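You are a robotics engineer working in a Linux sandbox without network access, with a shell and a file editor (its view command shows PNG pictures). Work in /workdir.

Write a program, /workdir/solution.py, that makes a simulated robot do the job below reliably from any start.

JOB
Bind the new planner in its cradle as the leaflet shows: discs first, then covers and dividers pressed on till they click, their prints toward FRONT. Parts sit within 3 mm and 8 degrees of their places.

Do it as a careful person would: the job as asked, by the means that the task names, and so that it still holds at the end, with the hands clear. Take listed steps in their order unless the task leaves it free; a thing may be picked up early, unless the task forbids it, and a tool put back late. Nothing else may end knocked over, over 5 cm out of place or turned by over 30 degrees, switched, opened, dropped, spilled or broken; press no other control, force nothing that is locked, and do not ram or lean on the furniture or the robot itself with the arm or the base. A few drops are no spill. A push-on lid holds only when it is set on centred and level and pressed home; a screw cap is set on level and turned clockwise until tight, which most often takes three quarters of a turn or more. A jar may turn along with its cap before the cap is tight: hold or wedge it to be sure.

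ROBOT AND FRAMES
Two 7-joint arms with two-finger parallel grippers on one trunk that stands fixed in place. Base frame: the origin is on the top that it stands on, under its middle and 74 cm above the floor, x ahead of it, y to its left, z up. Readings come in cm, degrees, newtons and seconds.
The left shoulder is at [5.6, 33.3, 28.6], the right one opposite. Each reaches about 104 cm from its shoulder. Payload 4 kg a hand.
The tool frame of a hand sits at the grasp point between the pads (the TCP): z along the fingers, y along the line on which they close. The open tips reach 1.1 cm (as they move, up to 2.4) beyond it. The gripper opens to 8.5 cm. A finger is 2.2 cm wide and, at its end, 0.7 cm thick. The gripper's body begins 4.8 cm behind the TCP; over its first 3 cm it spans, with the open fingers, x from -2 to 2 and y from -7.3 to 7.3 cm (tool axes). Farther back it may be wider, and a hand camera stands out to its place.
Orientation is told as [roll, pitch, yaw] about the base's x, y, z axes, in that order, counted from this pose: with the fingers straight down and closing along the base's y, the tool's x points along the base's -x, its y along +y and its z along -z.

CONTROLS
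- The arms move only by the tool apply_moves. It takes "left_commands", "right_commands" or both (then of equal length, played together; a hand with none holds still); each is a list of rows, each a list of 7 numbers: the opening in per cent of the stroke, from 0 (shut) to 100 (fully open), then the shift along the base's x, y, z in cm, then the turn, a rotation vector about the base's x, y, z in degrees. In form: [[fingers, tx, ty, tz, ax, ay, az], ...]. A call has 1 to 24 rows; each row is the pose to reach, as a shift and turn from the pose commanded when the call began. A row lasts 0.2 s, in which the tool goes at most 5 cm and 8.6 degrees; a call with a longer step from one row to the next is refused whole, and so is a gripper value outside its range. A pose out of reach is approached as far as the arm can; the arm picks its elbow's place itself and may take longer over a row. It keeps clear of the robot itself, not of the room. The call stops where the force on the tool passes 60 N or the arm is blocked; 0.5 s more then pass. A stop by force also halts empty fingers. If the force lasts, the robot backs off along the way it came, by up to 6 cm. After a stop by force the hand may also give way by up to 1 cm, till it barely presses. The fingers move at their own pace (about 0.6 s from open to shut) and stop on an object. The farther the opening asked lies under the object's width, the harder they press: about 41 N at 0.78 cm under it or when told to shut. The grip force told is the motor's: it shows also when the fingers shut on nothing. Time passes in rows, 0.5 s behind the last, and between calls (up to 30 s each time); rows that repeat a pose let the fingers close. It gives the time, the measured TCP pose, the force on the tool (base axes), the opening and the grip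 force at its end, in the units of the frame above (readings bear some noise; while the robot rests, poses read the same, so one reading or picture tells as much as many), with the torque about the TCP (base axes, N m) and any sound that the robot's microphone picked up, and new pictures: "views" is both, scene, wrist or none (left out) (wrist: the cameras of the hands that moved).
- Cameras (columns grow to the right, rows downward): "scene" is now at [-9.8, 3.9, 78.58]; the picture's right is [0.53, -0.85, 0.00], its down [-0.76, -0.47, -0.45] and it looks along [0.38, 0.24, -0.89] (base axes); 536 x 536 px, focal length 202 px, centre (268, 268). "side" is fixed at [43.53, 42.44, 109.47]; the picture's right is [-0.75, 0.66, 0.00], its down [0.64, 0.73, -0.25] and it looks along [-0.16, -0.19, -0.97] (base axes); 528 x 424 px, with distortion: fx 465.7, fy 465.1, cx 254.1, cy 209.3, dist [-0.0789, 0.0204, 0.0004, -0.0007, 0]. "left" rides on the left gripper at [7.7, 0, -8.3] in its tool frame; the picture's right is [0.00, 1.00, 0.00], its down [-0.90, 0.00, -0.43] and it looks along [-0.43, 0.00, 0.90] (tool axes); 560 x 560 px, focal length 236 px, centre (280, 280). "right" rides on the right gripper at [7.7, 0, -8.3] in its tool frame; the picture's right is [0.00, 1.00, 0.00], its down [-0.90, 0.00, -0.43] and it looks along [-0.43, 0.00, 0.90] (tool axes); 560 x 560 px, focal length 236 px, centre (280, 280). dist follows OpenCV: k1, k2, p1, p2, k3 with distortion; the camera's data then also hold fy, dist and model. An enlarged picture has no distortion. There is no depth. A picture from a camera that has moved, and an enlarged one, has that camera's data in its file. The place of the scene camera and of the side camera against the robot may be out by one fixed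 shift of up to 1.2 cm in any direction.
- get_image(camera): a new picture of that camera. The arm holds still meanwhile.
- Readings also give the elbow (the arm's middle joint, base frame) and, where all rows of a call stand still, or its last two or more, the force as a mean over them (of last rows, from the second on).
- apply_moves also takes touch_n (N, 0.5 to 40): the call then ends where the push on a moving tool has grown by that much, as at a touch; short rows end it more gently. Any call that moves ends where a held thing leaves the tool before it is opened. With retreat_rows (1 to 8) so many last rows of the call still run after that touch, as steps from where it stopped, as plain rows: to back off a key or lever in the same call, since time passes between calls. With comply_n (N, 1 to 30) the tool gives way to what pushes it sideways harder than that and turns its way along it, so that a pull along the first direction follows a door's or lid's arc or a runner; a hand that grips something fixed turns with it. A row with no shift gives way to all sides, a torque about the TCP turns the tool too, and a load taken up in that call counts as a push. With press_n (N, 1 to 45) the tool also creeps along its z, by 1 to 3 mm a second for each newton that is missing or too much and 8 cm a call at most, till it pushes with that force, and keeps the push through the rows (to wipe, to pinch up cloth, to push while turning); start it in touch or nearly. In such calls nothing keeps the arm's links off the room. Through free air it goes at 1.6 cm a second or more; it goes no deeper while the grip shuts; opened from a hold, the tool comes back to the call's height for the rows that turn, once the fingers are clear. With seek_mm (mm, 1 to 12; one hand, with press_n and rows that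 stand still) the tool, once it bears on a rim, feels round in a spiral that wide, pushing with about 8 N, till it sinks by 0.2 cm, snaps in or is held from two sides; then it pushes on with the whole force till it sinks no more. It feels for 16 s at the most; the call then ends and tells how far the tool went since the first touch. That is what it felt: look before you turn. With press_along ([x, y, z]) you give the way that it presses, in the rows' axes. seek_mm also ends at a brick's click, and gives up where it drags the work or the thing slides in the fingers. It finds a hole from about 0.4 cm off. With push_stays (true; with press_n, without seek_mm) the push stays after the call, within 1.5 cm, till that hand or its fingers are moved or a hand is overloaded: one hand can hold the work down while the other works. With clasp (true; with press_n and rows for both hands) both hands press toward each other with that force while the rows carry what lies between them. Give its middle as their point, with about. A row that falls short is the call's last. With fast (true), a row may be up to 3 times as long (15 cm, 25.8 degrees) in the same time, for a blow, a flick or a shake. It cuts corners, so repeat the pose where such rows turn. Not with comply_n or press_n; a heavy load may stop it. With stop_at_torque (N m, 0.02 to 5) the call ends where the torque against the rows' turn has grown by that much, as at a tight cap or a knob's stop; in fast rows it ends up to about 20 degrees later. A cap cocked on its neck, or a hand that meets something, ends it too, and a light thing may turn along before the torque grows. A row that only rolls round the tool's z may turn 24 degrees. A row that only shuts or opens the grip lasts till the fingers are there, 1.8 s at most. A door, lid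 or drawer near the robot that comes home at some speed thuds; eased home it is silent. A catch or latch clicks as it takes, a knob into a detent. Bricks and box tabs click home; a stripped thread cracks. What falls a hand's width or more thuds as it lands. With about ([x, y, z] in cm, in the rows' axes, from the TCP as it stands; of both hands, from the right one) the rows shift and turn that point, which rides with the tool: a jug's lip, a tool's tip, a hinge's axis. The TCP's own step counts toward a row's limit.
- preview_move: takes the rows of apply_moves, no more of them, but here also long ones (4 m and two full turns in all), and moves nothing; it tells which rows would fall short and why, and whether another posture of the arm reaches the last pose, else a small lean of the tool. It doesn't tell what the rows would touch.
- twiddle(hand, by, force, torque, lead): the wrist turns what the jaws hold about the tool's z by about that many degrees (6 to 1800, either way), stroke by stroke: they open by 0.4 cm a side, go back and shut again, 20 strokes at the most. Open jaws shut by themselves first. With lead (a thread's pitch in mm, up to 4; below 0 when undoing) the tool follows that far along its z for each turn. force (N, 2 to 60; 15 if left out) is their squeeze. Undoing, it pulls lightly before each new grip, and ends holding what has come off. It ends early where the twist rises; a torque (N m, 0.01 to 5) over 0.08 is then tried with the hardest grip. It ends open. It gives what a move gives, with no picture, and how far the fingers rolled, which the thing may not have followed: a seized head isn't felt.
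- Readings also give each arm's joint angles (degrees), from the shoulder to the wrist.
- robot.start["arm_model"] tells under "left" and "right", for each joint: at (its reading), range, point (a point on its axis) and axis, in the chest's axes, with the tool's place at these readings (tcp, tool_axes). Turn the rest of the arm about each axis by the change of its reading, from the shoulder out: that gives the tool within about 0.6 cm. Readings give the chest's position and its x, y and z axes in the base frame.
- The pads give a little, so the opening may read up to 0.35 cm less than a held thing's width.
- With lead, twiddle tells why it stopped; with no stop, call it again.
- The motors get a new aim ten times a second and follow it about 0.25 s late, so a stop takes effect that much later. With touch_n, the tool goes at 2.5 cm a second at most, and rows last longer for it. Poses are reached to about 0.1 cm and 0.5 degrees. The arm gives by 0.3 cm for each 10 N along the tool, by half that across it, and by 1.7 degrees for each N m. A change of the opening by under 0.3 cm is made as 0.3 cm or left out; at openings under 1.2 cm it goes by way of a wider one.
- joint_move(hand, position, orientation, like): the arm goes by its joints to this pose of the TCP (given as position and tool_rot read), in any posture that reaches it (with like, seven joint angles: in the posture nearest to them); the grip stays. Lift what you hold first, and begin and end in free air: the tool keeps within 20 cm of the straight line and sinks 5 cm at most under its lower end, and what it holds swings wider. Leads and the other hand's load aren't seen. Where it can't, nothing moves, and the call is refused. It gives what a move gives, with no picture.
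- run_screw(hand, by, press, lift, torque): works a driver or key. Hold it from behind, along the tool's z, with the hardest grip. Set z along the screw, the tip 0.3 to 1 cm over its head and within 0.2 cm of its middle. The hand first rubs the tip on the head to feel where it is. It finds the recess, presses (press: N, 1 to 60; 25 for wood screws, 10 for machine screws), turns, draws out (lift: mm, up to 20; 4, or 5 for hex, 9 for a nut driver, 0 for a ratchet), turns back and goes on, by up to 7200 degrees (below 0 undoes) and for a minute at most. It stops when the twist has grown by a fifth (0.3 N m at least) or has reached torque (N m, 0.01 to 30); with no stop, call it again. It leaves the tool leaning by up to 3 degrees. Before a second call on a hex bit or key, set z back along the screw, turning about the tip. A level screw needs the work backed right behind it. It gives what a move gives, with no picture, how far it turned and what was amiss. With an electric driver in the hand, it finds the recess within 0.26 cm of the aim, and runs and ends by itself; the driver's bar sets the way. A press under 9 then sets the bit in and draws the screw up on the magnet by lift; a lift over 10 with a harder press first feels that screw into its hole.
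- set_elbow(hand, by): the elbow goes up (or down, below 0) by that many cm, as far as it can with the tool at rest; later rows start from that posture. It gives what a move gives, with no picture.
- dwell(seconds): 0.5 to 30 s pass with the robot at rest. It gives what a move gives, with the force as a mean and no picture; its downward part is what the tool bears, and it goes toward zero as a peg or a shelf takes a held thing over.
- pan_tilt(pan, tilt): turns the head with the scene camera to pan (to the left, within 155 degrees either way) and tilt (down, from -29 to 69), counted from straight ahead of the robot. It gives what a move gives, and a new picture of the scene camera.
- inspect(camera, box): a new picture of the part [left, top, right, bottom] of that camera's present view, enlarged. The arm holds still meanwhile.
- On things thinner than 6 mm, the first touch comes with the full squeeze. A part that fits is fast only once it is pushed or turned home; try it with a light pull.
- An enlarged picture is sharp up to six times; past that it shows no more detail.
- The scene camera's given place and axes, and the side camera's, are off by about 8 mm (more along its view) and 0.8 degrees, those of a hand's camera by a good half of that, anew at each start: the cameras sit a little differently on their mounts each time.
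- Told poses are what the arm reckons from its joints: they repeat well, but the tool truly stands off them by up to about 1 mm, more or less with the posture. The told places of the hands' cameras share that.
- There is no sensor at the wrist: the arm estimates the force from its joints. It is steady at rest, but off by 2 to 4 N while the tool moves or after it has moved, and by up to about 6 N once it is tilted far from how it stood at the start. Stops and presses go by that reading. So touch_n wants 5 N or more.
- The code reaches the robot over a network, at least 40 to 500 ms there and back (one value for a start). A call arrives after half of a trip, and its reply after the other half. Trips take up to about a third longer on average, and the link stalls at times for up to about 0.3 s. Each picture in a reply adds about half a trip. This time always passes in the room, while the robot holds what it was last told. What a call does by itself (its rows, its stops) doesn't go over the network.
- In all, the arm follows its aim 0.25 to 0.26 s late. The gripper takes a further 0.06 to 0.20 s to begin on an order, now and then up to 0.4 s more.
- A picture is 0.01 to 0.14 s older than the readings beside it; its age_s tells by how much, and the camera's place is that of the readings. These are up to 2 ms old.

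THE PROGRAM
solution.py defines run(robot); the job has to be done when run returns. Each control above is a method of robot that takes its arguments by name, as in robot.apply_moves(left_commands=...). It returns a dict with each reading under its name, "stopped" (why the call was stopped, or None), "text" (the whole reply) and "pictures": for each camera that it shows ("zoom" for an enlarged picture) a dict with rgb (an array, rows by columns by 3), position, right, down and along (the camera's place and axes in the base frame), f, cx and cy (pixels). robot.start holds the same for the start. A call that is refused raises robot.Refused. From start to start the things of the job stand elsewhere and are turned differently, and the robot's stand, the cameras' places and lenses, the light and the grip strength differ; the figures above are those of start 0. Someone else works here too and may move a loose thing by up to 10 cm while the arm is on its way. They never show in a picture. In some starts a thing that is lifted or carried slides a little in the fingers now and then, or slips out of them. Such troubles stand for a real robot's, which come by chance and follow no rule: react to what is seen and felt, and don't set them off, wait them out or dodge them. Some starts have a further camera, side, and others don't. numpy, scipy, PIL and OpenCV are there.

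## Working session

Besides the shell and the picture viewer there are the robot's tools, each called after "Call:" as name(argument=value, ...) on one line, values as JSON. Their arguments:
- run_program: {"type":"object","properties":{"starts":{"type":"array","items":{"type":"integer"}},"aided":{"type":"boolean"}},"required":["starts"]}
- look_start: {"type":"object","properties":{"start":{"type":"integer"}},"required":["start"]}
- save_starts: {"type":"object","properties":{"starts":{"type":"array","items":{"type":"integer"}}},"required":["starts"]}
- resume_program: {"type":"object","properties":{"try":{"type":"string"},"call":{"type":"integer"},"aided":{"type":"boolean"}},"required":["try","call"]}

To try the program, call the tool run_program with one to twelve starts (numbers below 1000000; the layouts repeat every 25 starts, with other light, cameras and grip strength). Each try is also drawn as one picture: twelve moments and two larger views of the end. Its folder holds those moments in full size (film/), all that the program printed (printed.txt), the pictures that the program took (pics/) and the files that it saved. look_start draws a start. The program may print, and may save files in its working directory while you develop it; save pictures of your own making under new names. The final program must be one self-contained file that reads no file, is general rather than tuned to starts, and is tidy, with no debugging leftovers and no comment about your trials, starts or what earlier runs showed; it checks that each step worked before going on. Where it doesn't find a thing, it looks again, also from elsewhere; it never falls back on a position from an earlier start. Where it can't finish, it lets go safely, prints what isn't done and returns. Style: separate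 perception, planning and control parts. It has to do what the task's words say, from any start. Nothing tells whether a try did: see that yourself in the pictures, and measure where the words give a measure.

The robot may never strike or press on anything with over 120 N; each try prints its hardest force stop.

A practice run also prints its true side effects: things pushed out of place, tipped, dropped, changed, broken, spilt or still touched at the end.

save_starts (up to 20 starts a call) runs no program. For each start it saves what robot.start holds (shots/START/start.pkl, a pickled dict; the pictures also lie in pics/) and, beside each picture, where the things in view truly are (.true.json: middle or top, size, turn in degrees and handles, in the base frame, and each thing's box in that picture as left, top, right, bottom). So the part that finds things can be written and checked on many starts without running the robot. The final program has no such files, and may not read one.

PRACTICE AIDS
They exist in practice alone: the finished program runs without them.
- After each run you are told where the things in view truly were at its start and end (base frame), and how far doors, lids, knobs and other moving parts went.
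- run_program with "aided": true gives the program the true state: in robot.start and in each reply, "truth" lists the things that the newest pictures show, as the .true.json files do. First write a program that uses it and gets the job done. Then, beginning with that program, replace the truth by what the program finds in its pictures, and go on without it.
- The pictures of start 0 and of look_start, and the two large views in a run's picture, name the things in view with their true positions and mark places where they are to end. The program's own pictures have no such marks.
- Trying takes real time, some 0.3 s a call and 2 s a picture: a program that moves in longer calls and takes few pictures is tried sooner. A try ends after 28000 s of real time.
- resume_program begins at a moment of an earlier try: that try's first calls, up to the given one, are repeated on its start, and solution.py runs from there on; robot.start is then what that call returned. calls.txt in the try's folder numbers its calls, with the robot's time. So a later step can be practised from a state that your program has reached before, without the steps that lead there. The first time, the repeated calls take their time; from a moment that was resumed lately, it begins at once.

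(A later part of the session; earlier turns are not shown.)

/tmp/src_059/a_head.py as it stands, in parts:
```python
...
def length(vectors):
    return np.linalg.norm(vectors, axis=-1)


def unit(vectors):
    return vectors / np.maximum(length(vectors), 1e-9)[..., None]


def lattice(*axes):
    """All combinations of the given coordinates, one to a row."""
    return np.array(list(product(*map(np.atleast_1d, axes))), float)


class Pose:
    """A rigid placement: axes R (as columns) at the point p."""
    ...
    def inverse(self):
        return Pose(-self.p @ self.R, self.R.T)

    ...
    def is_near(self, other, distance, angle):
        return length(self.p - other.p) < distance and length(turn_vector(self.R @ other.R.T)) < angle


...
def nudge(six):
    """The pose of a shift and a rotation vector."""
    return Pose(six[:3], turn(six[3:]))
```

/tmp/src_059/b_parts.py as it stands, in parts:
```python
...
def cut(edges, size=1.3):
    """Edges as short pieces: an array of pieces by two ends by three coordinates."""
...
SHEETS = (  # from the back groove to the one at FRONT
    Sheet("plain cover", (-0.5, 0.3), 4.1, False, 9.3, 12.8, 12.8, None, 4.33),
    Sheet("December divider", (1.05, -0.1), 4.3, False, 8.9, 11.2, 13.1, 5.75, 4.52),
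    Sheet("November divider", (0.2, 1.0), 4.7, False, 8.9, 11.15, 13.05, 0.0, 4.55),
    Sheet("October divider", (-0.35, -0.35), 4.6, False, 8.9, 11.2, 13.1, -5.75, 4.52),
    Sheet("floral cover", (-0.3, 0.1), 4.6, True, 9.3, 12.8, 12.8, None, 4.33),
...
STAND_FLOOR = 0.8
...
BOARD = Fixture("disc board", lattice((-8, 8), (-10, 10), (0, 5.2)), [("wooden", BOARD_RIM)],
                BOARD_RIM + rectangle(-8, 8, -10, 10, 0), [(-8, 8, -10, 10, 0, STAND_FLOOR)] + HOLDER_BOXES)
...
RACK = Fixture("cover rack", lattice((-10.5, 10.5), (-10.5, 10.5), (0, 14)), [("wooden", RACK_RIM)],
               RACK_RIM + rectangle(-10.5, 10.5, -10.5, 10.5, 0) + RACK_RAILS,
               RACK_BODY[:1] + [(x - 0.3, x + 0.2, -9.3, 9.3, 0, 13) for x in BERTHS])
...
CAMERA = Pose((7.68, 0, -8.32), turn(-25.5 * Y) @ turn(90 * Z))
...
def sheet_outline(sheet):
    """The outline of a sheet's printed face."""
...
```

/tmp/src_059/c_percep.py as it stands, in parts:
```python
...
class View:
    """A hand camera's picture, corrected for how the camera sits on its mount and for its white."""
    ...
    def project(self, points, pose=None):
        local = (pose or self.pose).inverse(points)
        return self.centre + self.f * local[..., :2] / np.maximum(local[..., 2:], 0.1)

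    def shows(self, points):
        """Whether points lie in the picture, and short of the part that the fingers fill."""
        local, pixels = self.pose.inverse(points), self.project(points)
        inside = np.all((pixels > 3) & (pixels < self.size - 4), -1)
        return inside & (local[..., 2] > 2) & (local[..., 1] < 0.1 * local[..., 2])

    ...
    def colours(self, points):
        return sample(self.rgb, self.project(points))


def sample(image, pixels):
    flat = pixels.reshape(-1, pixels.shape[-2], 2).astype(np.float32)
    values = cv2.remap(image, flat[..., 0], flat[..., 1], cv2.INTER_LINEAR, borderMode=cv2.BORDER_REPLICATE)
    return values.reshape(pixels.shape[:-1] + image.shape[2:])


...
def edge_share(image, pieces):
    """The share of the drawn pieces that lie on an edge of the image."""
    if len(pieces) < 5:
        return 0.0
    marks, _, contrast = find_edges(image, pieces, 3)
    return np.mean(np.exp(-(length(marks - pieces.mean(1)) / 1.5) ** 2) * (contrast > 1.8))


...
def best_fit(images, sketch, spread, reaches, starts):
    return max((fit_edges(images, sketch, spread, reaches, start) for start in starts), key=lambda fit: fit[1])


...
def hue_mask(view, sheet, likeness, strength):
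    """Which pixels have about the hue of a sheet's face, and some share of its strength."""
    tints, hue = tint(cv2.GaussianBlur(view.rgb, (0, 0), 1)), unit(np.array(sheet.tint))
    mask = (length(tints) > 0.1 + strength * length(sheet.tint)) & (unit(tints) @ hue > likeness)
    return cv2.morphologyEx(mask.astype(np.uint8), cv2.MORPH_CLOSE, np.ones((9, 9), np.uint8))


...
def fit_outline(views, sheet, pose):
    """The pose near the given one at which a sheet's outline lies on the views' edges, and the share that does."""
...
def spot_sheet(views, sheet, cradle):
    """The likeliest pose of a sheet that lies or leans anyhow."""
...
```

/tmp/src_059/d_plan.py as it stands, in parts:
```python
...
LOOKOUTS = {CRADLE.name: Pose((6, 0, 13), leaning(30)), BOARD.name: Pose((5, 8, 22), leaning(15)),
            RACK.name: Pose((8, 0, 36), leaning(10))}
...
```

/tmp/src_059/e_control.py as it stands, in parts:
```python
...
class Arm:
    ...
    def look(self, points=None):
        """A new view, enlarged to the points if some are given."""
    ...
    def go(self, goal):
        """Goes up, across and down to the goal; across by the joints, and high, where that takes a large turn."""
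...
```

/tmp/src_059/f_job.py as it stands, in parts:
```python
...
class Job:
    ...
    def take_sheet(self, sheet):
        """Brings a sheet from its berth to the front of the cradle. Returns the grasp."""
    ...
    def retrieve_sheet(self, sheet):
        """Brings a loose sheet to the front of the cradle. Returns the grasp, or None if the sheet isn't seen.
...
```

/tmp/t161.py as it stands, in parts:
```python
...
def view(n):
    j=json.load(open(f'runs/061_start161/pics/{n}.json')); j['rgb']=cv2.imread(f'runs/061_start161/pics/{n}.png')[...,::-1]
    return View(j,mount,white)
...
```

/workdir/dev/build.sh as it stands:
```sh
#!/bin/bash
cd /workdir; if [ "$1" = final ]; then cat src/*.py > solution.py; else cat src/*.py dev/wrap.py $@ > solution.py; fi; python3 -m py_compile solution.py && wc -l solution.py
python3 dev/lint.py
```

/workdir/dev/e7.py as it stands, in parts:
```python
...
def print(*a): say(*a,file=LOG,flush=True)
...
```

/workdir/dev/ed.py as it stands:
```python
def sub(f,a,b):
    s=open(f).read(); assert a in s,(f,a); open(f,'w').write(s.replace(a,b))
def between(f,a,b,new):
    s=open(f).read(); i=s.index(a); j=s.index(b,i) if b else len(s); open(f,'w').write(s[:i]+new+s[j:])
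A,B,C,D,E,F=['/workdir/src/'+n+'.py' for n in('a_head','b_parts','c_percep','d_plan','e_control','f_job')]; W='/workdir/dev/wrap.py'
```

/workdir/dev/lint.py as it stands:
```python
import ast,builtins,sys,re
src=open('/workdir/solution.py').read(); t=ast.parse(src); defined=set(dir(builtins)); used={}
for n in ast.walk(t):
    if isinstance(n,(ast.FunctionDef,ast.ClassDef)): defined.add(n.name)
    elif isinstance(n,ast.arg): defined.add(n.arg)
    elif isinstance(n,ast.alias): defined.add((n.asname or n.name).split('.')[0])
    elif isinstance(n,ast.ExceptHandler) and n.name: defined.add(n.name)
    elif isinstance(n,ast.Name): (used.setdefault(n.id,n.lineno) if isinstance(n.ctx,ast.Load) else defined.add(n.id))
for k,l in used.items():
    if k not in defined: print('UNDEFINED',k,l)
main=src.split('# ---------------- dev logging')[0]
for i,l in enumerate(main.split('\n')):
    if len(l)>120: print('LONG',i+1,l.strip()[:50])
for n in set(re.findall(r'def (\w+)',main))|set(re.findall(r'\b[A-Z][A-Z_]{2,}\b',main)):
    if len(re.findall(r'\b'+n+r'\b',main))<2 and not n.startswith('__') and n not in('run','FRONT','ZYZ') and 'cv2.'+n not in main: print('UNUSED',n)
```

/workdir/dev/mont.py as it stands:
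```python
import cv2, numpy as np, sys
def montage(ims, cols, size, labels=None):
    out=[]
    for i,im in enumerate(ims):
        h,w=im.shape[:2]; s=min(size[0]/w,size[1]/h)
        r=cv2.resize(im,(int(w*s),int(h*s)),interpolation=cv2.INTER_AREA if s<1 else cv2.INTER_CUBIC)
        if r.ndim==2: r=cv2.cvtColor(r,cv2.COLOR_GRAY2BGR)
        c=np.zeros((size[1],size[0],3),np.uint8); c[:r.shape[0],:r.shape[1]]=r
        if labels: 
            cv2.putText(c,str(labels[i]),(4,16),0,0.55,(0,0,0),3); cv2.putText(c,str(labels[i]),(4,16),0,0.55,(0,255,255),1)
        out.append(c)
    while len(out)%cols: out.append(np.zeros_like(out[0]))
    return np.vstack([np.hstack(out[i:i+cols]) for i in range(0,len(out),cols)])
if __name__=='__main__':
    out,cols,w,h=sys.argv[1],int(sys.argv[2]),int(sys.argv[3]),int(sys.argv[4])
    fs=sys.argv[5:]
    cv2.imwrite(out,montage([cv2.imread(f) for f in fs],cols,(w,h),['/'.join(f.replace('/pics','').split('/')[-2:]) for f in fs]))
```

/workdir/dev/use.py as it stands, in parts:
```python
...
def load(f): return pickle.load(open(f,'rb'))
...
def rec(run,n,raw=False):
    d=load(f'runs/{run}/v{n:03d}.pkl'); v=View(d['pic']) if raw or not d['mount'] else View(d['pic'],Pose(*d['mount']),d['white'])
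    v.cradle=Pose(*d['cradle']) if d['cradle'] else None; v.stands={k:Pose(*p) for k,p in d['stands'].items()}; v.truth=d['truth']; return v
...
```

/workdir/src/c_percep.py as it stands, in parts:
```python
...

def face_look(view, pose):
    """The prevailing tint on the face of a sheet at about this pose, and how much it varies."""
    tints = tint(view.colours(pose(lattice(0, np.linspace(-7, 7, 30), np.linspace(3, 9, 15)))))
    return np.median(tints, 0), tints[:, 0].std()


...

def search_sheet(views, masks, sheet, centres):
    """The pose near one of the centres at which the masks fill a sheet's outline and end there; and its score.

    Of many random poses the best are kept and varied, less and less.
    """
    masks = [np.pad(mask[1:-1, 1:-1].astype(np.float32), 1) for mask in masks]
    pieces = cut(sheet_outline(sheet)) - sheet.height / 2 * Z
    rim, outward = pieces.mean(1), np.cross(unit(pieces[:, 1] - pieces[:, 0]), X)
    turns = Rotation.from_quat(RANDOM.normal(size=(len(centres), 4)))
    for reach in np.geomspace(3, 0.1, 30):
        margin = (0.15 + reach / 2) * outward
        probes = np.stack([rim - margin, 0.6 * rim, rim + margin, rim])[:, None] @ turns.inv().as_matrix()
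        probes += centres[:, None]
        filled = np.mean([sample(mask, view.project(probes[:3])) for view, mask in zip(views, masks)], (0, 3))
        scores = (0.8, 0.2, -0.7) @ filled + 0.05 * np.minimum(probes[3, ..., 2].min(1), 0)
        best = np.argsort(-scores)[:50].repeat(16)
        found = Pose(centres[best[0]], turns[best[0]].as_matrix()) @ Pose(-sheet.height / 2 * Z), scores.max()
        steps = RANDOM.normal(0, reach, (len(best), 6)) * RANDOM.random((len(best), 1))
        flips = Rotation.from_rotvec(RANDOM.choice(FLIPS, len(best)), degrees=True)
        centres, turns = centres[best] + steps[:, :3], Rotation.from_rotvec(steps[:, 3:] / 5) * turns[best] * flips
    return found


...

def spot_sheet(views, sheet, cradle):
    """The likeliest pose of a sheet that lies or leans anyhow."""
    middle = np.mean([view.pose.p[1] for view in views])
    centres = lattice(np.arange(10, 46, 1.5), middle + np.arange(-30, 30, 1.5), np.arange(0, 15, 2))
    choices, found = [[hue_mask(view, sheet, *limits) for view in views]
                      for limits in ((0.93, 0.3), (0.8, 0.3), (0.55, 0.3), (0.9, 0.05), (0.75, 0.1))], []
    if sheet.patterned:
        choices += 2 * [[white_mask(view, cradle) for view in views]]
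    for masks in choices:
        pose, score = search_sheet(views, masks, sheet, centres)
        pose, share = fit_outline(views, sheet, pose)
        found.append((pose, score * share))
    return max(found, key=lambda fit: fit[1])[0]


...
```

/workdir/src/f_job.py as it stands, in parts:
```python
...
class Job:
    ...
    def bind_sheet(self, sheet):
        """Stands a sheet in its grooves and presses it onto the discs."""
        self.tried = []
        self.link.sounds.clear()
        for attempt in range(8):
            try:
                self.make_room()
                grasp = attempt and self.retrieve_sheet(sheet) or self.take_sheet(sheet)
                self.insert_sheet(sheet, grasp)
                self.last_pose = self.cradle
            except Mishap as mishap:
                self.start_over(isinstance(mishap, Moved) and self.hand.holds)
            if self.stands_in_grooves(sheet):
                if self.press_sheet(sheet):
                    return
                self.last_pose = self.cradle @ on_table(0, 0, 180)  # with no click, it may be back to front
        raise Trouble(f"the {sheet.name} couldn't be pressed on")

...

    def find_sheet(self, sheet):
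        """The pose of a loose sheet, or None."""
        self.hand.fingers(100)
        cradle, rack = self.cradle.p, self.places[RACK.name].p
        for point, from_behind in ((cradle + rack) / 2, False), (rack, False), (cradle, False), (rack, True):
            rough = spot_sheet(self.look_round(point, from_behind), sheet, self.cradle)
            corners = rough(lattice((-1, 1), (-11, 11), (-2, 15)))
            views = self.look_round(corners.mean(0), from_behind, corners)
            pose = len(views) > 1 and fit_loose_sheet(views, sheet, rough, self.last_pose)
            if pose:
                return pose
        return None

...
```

```bash
cd /workdir && cat > dev/evberth.py <<'E'
exec(open('dev/use.py').read())
def groups():
    for d in sorted(glob.glob('runs/0[3-6]*')):
        if not os.path.exists(d+'/log.txt'): continue
        run=os.path.basename(d); cur=[]; name=None; snaps=0
        for l in open(d+'/log.txt'):
            m=re.search(r'TEST DROP (\w+ \w+)',l)
            if m: name=m[1]
            if 'snap' in l: snaps+=1
            m=re.match(r'(\d+) get_image \w+ look_round',l)
            if m: cur.append(int(m[1]))
            if 'find_table_edge' in l: cur=[]
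            if '* spot_sheet' in l and cur:
                s=[s for s in SHEETS if s.name==name] or [SHEETS[min(snaps,4)]]
                if os.path.exists(f'{d}/v{cur[0]:03d}.pkl'): yield run,cur,s[0]
                cur=[]
BX=dict(zip(SHEETS,(4.2,-4.2,8.4,-8.4,0)))
def tru(vs,sheet):
    t=[t for v in vs for t in (v.truth or []) if sheet.name.lower() in t['name']]
    return t[0] if t else None
def v161(names):
    d=load('runs/062_start161/v205.pkl'); out=[]
    for n in names:
        j=json.load(open(f'runs/061_start161/pics/{n}.json')); j['rgb']=cv2.imread(f'runs/061_start161/pics/{n}.png')[...,::-1]
        v=View(j,Pose(*d['mount']),d['white']); v.stands={k:Pose(*p) for k,p in d['stands'].items()}; v.cradle=v.stands['cradle']; v.truth=d['truth']; out.append(v)
    return out
def cases():
    yield '061_161',0,v161([f'{n}_right' for n in (260,262,264,267)]),SHEETS[2]
    for run,cur,sheet in groups():
        vs=[rec(run,n) for n in cur]
        if vs[0].truth is not None and RACK.name in vs[0].stands: yield run,cur[0],vs,sheet
E
cat > /tmp/e1.py <<'E'
exec(open('dev/evberth.py').read())
def top_fit(views,sheet,berth):
    pieces=cut(sheet_outline(sheet)); top=pieces[pieces[...,2].min(1)>8]
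    views=[v for v in views if v.shows(berth(top)).all()]
    if len(views)<2: return len(views),None,0
    def sketch(two): return [v.project((berth@nudge([0,two[0],0,0,two[1],0]))(top)) for v in views]
    u,share=best_fit([v.rgb for v in views],sketch,(0.4,2),(6,4,3,3),lattice(0,(-2,0,2)))
    return len(views),u,share
rows=[]
for run,n,vs,loose in cases():
    for sheet in SHEETS:
        berth=vs[0].stands[RACK.name]@Pose((BX[sheet],0,STAND_FLOOR)); t=tru(vs,sheet)
        off=berth.inverse(np.array(t['centre']))-sheet.height/2*Z if t else np.array([99,99,99.])
        k,u,share=top_fit(vs,sheet,berth)
        rows.append((run,n,sheet.name,sheet is loose,off,k,u,share))
pickle.dump(rows,open('/tmp/berth.pkl','wb'))
pos=[r for r in rows if length(r[4])<0.8]; neg=[r for r in rows if length(r[4])>=0.8]
print(len(pos),len(neg),'few views',sum(r[5]<2 for r in pos))
print('pos',np.percentile([r[7] for r in pos if r[5]>1],(0,2,5,10,25,50,90)))
print('neg',np.percentile([r[7] for r in neg if r[5]>1],(50,90,95,98,99,100)))
for r in sorted(neg,key=lambda r:-r[7])[:25]: print(r)
for r in sorted([r for r in pos if r[5]>1],key=lambda r:r[7])[:10]: print(r)
print(rows[:5])
E
time python /tmp/e1.py 2>&1 | sed 's/array//g; s/np.float64//g' | cut -c1-600
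```

```text
706 699 few views 548
pos [0.73 0.76 0.79 0.83 0.88 0.92 0.96]
neg [0.52 0.6  0.64 0.8  0.87 0.93]
('038_start16', 239, 'November divider', False, ([99., 99., 99.]), 2, ([ 0.03, -1.42]), (0.928324196343026))
('038_start16', 193, 'November divider', False, ([99., 99., 99.]), 2, ([ 0.03, -1.39]), (0.9185121273063828))
('038_start16', 216, 'November divider', False, ([99., 99., 99.]), 2, ([ 0.  , -1.37]), (0.9178350805487299))
('038_start16', 170, 'November divider', False, ([99., 99., 99.]), 2, ([ 0.02, -1.46]), (0.9159630304210092))
('038_start9', 333, 'plain cover', True, ([ -2.71, -31.72,   3.5 ]), 3, ([-0.24, -5.32]), (0.8265844887042052))
('038_start9', 301, 'plain cover', True, ([ -2.71, -31.72,   3.5 ]), 2, ([ 0.  , -5.21]), (0.8183635203540403))
('037_start2', 314, 'November divider', False, ([-0.16,  0.88, -0.03]), 3, ([ 0.17, -0.35]), (0.8089642529144556))
('037_start2', 203, 'November divider', False, ([-0.16,  0.84, -0.03]), 3, ([ 0.12, -0.41]), (0.8027929828225225))
('038_start9', 234, 'plain cover', True, ([ -2.84, -31.7 ,   3.5 ]), 2, ([ 0.01, -5.03]), (0.8010430550949299))
('038_start9', 266, 'plain cover', True, ([ -2.84, -31.7 ,   3.5 ]), 3, ([-0.31, -5.14]), (0.8005924019797682))
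('037_start2', 249, 'November divider', False, ([-0.16,  0.84, -0.03]), 3, ([ 0.07, -0.36]), (0.7633760678607348))
('037_start2', 226, 'November divider', False, ([-0.16,  0.84, -0.03]), 3, ([-0.19, -1.87]), (0.7383088414795124))
('037_start2', 314, 'plain cover', False, ([ -3.86, -31.88,   3.5 ]), 2, ([-0.01, -1.87]), (0.6666611404598272))
('057_start2', 293, 'plain cover', True, ([ -3.96, -31.81,   3.4 ]), 2, ([-0.14,  1.04]), (0.6652713529814043))
('044_start125', 317, 'plain cover', False, ([  0.51, -30.88,   3.5 ]), 2, ([-0.08, -1.71]), (0.6505462492856038))
('059_start9', 199, 'plain cover', True, ([ -3.81, -31.64,   3.4 ]), 2, ([-0.1 ,  1.35]), (0.6497865386172959))
('051_start9', 455, 'plain cover', False, ([ -3.4 , -31.59,   3.5 ]), 2, ([-0.03, -0.29]), (0.6413430038162344))
('051_start9', 756, 'plain cover', False, ([  4.09, -32.86,   3.5 ]), 2, ([-0.01, -2.5 ]), (0.6405465830476862))
('060_start5', 174, 'plain cover', True, ([ -1.15, -28.8 ,   5.3 ]), 2, ([-0.1 , -1.86]), (0.6348715795112336))
('037_start2', 226, 'plain cover', True, ([ 15.43, -29.52,  -7.1 ]), 2, ([-0.06, -2.01]), (0.6262676142157004))
('036_start2', 232, 'plain cover', False, ([ -4.09, -31.92,   3.5 ]), 2, ([ 0.02, -1.88]), (0.6231334753174183))
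('057_start9', 769, 'plain cover', True, ([ -3.96, -31.63,   3.6 ]), 2, ([-0.06, -1.78]), (0.6201144313104574))
('057_start9', 499, 'plain cover', True, ([ -3.95, -31.63,   3.6 ]), 3, ([ 0.21, -1.67]), (0.615284074639668))
('057_start9', 309, 'plain cover', True, ([ -3.9 , -31.66,   3.6 ]), 3, ([-0.14, -1.43]), (0.6132213618678678))
('060_start5', 242, 'plain cover', False, ([ -3.11, -29.64,   3.5 ]), 2, ([-0.07, -2.36]), (0.6114272798851603))
('051_start1', 224, 'November divider', False, ([ 0.26,  0.06, -0.03]), 2, ([-0.06,  1.63]), (0.7342027323640817))
('051_start1', 304, 'November divider', False, ([ 0.2 ,  0.06, -0.03]), 2, ([-0.07,  1.49]), (0.7368936630811822))
('051_start1', 170, 'November divider', False, ([ 0.26,  0.06, -0.03]), 2, ([-0.09,  1.83]), (0.7450668361288757))
('051_start9', 234, 'November divider', False, ([ 0.27, -0.06, -0.03]), 2, ([-0.19,  1.56]), (0.7581199292457692))
('038_start6', 538, 'floral cover', False, ([ 0.37, -0.03, -0.  ]), 3, ([-0.02,  1.54]), (0.7674106256044927))
('036_start2', 232, 'November divider', False, ([ 0.3 ,  0.01, -0.03]), 3, ([0.07, 1.8 ]), (0.770624065863383))
('051_start1', 201, 'November divider', False, ([ 0.26,  0.06, -0.03]), 2, ([-0.1 ,  1.67]), (0.7768136365846294))
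('038_start6', 170, 'November divider', False, ([ 0.48,  0.06, -0.03]), 3, ([0.07, 1.69]), (0.7884425910051341))
('040_start6', 22, 'floral cover', False, ([ 0.44, -0.08,  0.  ]), 3, ([-0.18,  1.68]), (0.7907270546179023))
('038_start6', 402, 'floral cover', False, ([ 0.39, -0.02, -0.  ]), 3, ([-0.12,  1.44]), (0.8008973042461713))
[('061_161', 0, 'plain cover', False, ([-15.85, -28.39,   3.5 ]), 2, ([-0.04,  1.57]), (0.6087715160662527)), ('061_161', 0, 'December divider', False, ([ -6.86, -28.51,   3.75]), 1, None, 0), ('061_161', 0, 'November divider', True, ([-0.23, -0.12, -0.03]), 3, ([-0.23, -1.31]), (0.9374797716570898)), ('061_161', 0, 'October divider', False, ([-0.26, -0.13,  0.05]), 1, None, 0), ('061_161', 0, 'floral cover', False, ([ 0.11, -0.15, -0.  ]), 2, ([-0.02,  1.65]), (0.9760269673711652))]
real	0m28.400s
user	0m12.983s
sys	0m1.518s
```

```bash
cd /workdir && cat > /tmp/e2.py <<'E'
exec(open('dev/evberth.py').read())
def top_fit(view,sheet,berth):
    pieces=cut(sheet_outline(sheet)); top=pieces[pieces[...,2].min(1)>8]
    six,share=best_fit([view.rgb],lambda six:[view.project((berth@nudge(six))(top))],(0.05,0.4,0.05,0.1,2,0.1),(8,5,3,3),lattice(0,(-.6,0,.6),0,0,(-1.7,0,1.7),0))
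    pose=berth@nudge(six)
    rim=top.mean(1); out=np.cross(unit(top[:,1]-top[:,0]),X)*(1,0.4,0.9)
    ins,outs=[np.log(view.colours(pose(rim+s*out))+6) for s in(-1,1)]
    ti=-np.diff(ins,axis=1); med=np.median(ti,0); to=-np.diff(outs,axis=1)
    up=abs(out[:,1])>.1
    m=hue_mask(view,sheet,0.55,0.1).astype(np.float32)
    return six[[1,4]],share,edge_share(view.rgb,view.project(pose(top[up]))),unit(med)@unit(np.array(sheet.tint)),length(med)/length(sheet.tint),sample(m,view.project(pose(rim-out))).mean()
rows=[]
for d in sorted(glob.glob('runs/0[4-6]*')):
    if not os.path.exists(d+'/log.txt'): continue
    run=os.path.basename(d)
    for l in open(d+'/log.txt'):
        m=re.match(r'(\d+) inspect \w+ measure',l)
        if not m or not os.path.exists(f'{d}/v{int(m[1]):03d}.pkl'): continue
        v=rec(run,int(m[1]))
        if not v.truth or RACK.name not in v.stands: continue
        rack=v.stands[RACK.name]
        if not (v.told@CAMERA.inverse).is_near(rack@LOOKOUTS[RACK.name],2,3): continue
        for sheet in SHEETS:
            berth=rack@Pose((BX[sheet],0,STAND_FLOOR)); t=tru([v],sheet)
            off=berth.inverse(np.array(t['centre']))-sheet.height/2*Z if t else np.array([99,99,99.])
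            rows.append((run,int(m[1]),sheet.name,off,*top_fit(v,sheet,berth)))
pickle.dump(rows,open('/tmp/berth2.pkl','wb'))
for s in SHEETS:
  pos=[r[5:] for r in rows if length(r[3])<1.1 and r[2]==s.name]; neg=[r[5:] for r in rows if length(r[3])>=1.1 and r[2]==s.name]
  print(s.name,len(pos),len(neg))
  print(np.percentile(pos,(0,5,50),axis=0).T.tolist().__repr__() and np.percentile(pos,(0,5,50),axis=0))
  if neg: print(np.percentile(neg,(50,95,100),axis=0))
E
time python /tmp/e2.py 2>&1 | sed 's/array//g; s/np.float64//g' | cut -c1-300
```

```text
plain cover 61 139
[[0.85 0.57 0.35 0.44 0.1 ]
 [0.92 0.89 0.51 0.45 0.45]
 [0.97 0.97 0.61 0.53 0.56]]
[[0.54 0.26 0.78 0.27 0.19]
 [0.67 0.61 0.95 0.38 0.33]
 [0.72 0.83 0.99 0.7  0.75]]
December divider 110 90
[[0.81 0.64 0.99 0.49 1.  ]
 [0.89 0.67 0.99 0.55 1.  ]
 [0.96 0.9  1.   0.7  1.  ]]
[[ 0.53  0.32 -0.27  0.18  0.  ]
 [ 0.67  0.54  0.37  0.26  0.  ]
 [ 0.73  0.68  0.45  0.3   0.15]]
November divider 140 60
[[0.78 0.54 0.98 0.22 0.86]
 [0.89 0.77 0.98 0.28 1.  ]
 [0.93 0.82 0.99 0.36 1.  ]]
[[0.43 0.41 0.94 0.24 0.8 ]
 [0.58 0.71 0.95 0.26 0.85]
 [0.62 0.76 0.96 0.26 0.85]]
October divider 169 31
[[0.9  0.68 0.68 0.56 0.77]
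 [0.91 0.73 0.87 0.65 1.  ]
 [0.95 0.86 0.94 0.79 1.  ]]
[[0.26 0.32 0.65 0.14 0.  ]
 [0.51 0.62 0.91 0.38 0.3 ]
 [0.56 0.72 0.97 0.67 0.85]]
floral cover 197 3
[[0.88 0.63 0.89 0.48 0.61]
 [0.96 0.87 0.94 0.55 0.8 ]
 [0.99 0.99 0.99 0.7  0.93]]
[[0.38 0.33 0.96 0.23 0.35]
 [0.61 0.44 0.97 0.37 0.5 ]
 [0.63 0.45 0.97 0.39 0.52]]
real	1m27.782s
user	0m56.382s
sys	0m3.596s
```

```bash
cd /workdir && diff -rq src /tmp/src_059; python - <<'E'
exec(open('dev/ed.py').read())
sub(C,'''def face_look(view, pose):''','''def shows_top(view, sheet, berth):
    """Whether the view shows the top of a sheet that stands in its berth, where it has a little play."""
    pieces = cut(sheet_outline(sheet))
    top = pieces[pieces[..., 2].min(1) > 8]
    _, share = best_fit([view.rgb], lambda six: [view.project((berth @ nudge(six))(top))],
                        (0.05, 0.4, 0.05, 0.1, 2, 0.1), (8, 5, 3, 3),
                        lattice(0, (-0.6, 0, 0.6), 0, 0, (-1.7, 0, 1.7), 0))
    return share > 0.83


def face_look(view, pose):''')
sub(C,'''def search_sheet(views, masks, sheet, centres):''','''def in_wood(points, stands):
    """Whether the points lie in the floor of one of the stands, whose wood may be taken for a sheet."""
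    return np.any([length((points - stand.p) / (8, 8, 2.2)) < 1 for stand in stands], 0)


def search_sheet(views, masks, sheet, centres, stands):''')
sub(C,'''        scores = (0.8, 0.2, -0.7) @ filled + 0.05 * np.minimum(probes[3, ..., 2].min(1), 0)
''','''        scores = (0.8, 0.2, -0.7) @ filled + 0.05 * np.minimum(probes[3, ..., 2].min(1), 0) - in_wood(centres, stands)
''')
sub(C,'def spot_sheet(views, sheet, cradle):','def spot_sheet(views, sheet, cradle, stands):')
sub(C,'search_sheet(views, masks, sheet, centres)\n','search_sheet(views, masks, sheet, centres, stands)\n')
sub(F,'''        cradle, rack = self.cradle.p, self.places[RACK.name].p
''','''        stands = [self.places[RACK.name], self.places[BOARD.name]]
        cradle, rack = self.cradle.p, stands[0].p
''')
sub(F,'from_behind), sheet, self.cradle)','from_behind), sheet, self.cradle, stands)')
sub(F,'''    def find_sheet(self, sheet):''','''    def stands_in_berth(self, sheet):
        rack = self.places[RACK.name]
        self.hand.go(rack @ LOOKOUTS[RACK.name])
        view = self.hand.look(rack(RACK.corners))
        return shows_top(view, sheet, rack @ Pose((self.berths[sheet], 0, STAND_FLOOR)))

    def find_sheet(self, sheet):''')
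sub(F,'''                grasp = attempt and self.retrieve_sheet(sheet) or self.take_sheet(sheet)
''','''                loose = attempt > 0 and not self.stands_in_berth(sheet)
                grasp = loose and self.retrieve_sheet(sheet) or self.take_sheet(sheet)
''')
E
dev/build.sh final
cat > /tmp/e3.py <<'E'
exec(open('dev/evberth.py').read())
LIM=((0.93,0.55),(0.97,0.3),(0.93, 0.3), (0.8, 0.3), (0.55, 0.3), (0.9, 0.05), (0.75, 0.1))
rows=[]; sheet=SHEETS[2]; seen={}
for run,n,vs,loose in cases():
    t=tru(vs,sheet)
    if not t: continue
    if loose is not sheet:
        seen[run]=seen.get(run,0)+1
        if seen[run]>1: continue
    stands=[p for k,p in vs[0].stands.items() if k!='cradle']
    middle = np.mean([view.pose.p[1] for view in vs])
    centres = lattice(np.arange(10, 46, 1.5), middle + np.arange(-30, 30, 1.5), np.arange(0, 15, 2))
    out=[]
    for lim in LIM:
        pose,score=search_sheet(vs,[hue_mask(v,sheet,*lim) for v in vs],sheet,centres,stands)
        pose,share=fit_outline(vs,sheet,pose)
        out.append(f"{score*share:.2f}/{length(pose(sheet.height/2*Z)-t['centre']):<4.1f}")
    print(run,n,loose is sheet,t['centre'],t['tilt'],*out,flush=True)
E
time python /tmp/e3.py
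```

```text
< truncated: earlier output is in /tmp/bash_jobs.1000/2230b5ed34b4/stdout >
1 
038_start3 448 True [39.5, -27.2, 0.1] 90 0.11/1.9  0.59/0.0  0.57/0.0  0.58/0.0  0.58/0.0  0.63/0.0  0.38/27.5
038_start3 480 True [31.9, -27.8, 0.1] 90 0.32/0.0  0.61/0.1  0.61/0.1  0.61/0.1  0.61/0.1  0.78/0.1  0.75/0.1 
038_start3 503 True [36.8, -26.7, 0.1] 90 0.23/0.1  0.52/0.1  0.52/0.1  0.52/0.1  0.52/0.1  0.66/0.1  0.40/27.3
038_start3 526 True [36.8, -27.9, 0.1] 90 0.24/0.1  0.60/0.1  0.59/0.1  0.59/0.1  0.59/0.1  0.69/0.1  0.64/0.1 
038_start3 549 True [39.5, -27.9, 0.1] 90 0.19/0.1  0.56/0.0  0.55/0.0  0.55/0.0  0.55/0.0  0.45/29.5 0.36/28.1
038_start3 581 True [29.9, -27.1, 0.1] 90 0.30/0.1  0.65/0.1  0.66/0.1  0.65/0.1  0.65/0.1  0.83/0.1  0.81/0.1 
038_start6 170 False [30.4, 0.7, 7.3] 3 0.13/0.2  0.32/0.2  0.17/8.3  0.30/0.2  0.30/0.2  0.34/6.7  0.35/7.1 
038_start9 170 False [29.9, 62.9, 7.3] 0 0.12/7.6  0.51/0.1  0.50/0.1  0.49/0.1  0.48/0.1  0.38/2.1  0.36/4.1 
039_start6 6 False [30.4, 0.7, 7.3] 3 0.07/2.6  0.34/0.2  0.19/8.3  0.32/0.1  0.32/0.2  0.38/6.8  0.37/6.0 
040_start6 6 False [30.4, 0.7, 7.3] 3 0.07/5.2  0.34/0.1  0.34/0.1  0.33/0.1  0.33/0.1  0.36/6.1  0.39/7.0 
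044_start125 317 False [18.0, 23.0, 11.1] 0 0.06/11.2 0.09/5.9  0.09/5.4  0.11/3.7  0.13/3.8  0.41/30.6 0.37/30.3
044_start126 170 False [28.8, 67.6, 7.3] 2 0.12/6.1  0.30/0.2  0.16/6.4  0.19/5.1  0.19/5.1  0.37/7.0  0.38/6.1 
046_start140 224 True [30.5, 0.4, 7.3] 2 0.07/3.1  0.41/0.0  0.39/0.0  0.40/0.0  0.40/0.0  0.40/6.9  0.35/6.5 
051_start1 170 False [29.2, 67.9, 7.3] 3 0.06/2.7  0.07/4.1  0.08/1.7  0.08/3.9  0.07/3.8  0.20/9.3  0.22/28.9
051_start2 170 False [29.8, 3.1, 7.3] 2 0.11/2.9  0.50/0.1  0.49/0.1  0.48/0.1  0.52/0.1  0.41/4.4  0.33/5.5 
051_start3 170 False [29.7, 2.5, 7.3] 0 0.21/0.1  0.56/0.2  0.56/0.2  0.53/0.2  0.50/0.2  0.37/1.8  0.36/3.9 
051_start3 318 True [25.4, -8.0, 2.5] 91 0.45/0.1  0.73/0.1  0.71/0.1  0.71/0.1  0.70/0.1  0.63/0.1  0.63/0.1 
051_start3 350 True [32.8, -28.4, 0.1] 90 0.27/0.1  0.60/0.1  0.60/0.1  0.60/0.1  0.60/0.1  0.76/0.1  0.73/0.1 
051_start3 374 True [36.5, -26.7, 0.1] 90 0.24/0.1  0.64/0.1  0.63/0.1  0.63/0.1  0.63/0.1  0.72/0.1  0.69/0.1 
051_start3 397 True [39.7, -26.4, 0.1] 90 0.18/1.9  0.62/0.1  0.61/0.1  0.61/0.1  0.61/0.1  0.51/1.9  0.41/31.3
051_start9 170 False [29.7, 62.9, 7.3] 2 0.14/7.3  0.54/0.1  0.53/0.1  0.53/0.1  0.52/0.1  0.36/2.7  0.34/2.2 
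051_start9 365 True [40.4, 61.5, 0.3] 95 0.32/0.1  0.65/0.1  0.62/0.1  0.62/0.1  0.62/0.1  0.63/0.1  0.34/15.4
051_start9 397 True [33.0, 30.8, 0.1] 90 0.03/13.2 0.44/0.2  0.43/0.2  0.44/0.2  0.44/0.2  0.80/0.2  0.74/0.2 
051_start9 432 True [37.0, 32.2, 0.1] 90 0.02/46.8 0.40/0.1  0.39/0.1  0.39/0.1  0.39/0.1  0.37/32.2 0.64/0.1 
051_start9 455 True [39.5, 32.1, 0.1] 90 0.04/51.8 0.37/0.1  0.37/0.1  0.36/0.1  0.37/0.1  0.70/0.1  0.35/32.1
056_start1 170 False [28.8, 67.6, 7.3] 2 0.04/5.6  0.28/0.1  0.28/0.1  0.27/0.1  0.18/8.1  0.31/7.2  0.29/6.9 
056_start1 344 True [26.3, 64.3, 8.0] 45 0.62/0.2  0.61/0.2  0.57/0.2  0.57/0.2  0.56/0.2  0.29/3.5  0.34/7.2 
056_start1 375 True [34.2, 35.5, 0.1] 90 0.03/8.1  0.54/0.2  0.53/0.2  0.53/0.2  0.53/0.2  0.37/29.9 0.38/29.8
056_start1 398 True [39.5, 35.6, 0.1] 90 0.01/47.5 0.49/0.2  0.48/0.2  0.47/0.2  0.47/0.2  0.41/31.4 0.38/31.5
056_start2 170 False [29.8, 3.1, 7.3] 2 0.12/7.5  0.51/0.1  0.52/0.2  0.51/0.2  0.51/0.2  0.38/2.4  0.33/2.3 
057_start2 199 False [29.8, 3.1, 7.3] 2 0.19/0.2  0.53/0.2  0.49/0.1  0.48/0.1  0.47/0.1  0.36/3.4  0.35/6.1 
057_start9 199 False [29.7, 62.9, 7.3] 2 0.16/7.1  0.53/0.2  0.51/0.2  0.51/0.2  0.51/0.2  0.39/2.9  0.36/5.8 
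058_start2 199 False [29.8, 3.1, 7.3] 2 0.06/2.9  0.54/0.2  0.51/0.2  0.51/0.2  0.50/0.2  0.40/4.0  0.35/5.5 
058_start9 199 False [29.7, 62.9, 7.3] 2 0.24/0.1  0.52/0.1  0.51/0.1  0.50/0.1  0.50/0.1  0.40/3.0  0.37/2.5 
059_start2 199 False [29.8, 3.1, 7.3] 2 0.08/10.9 0.53/0.1  0.48/0.1  0.51/0.2  0.51/0.2  0.39/4.3  0.32/3.2 
059_start9 199 False [29.7, 62.9, 7.3] 2 0.23/0.1  0.52/0.1  0.50/0.1  0.50/0.1  0.50/0.1  0.35/5.4  0.35/3.2 
Still running in the background as job /tmp/bash_jobs.1000/2230b5ed34b4 (pid 15617).
```

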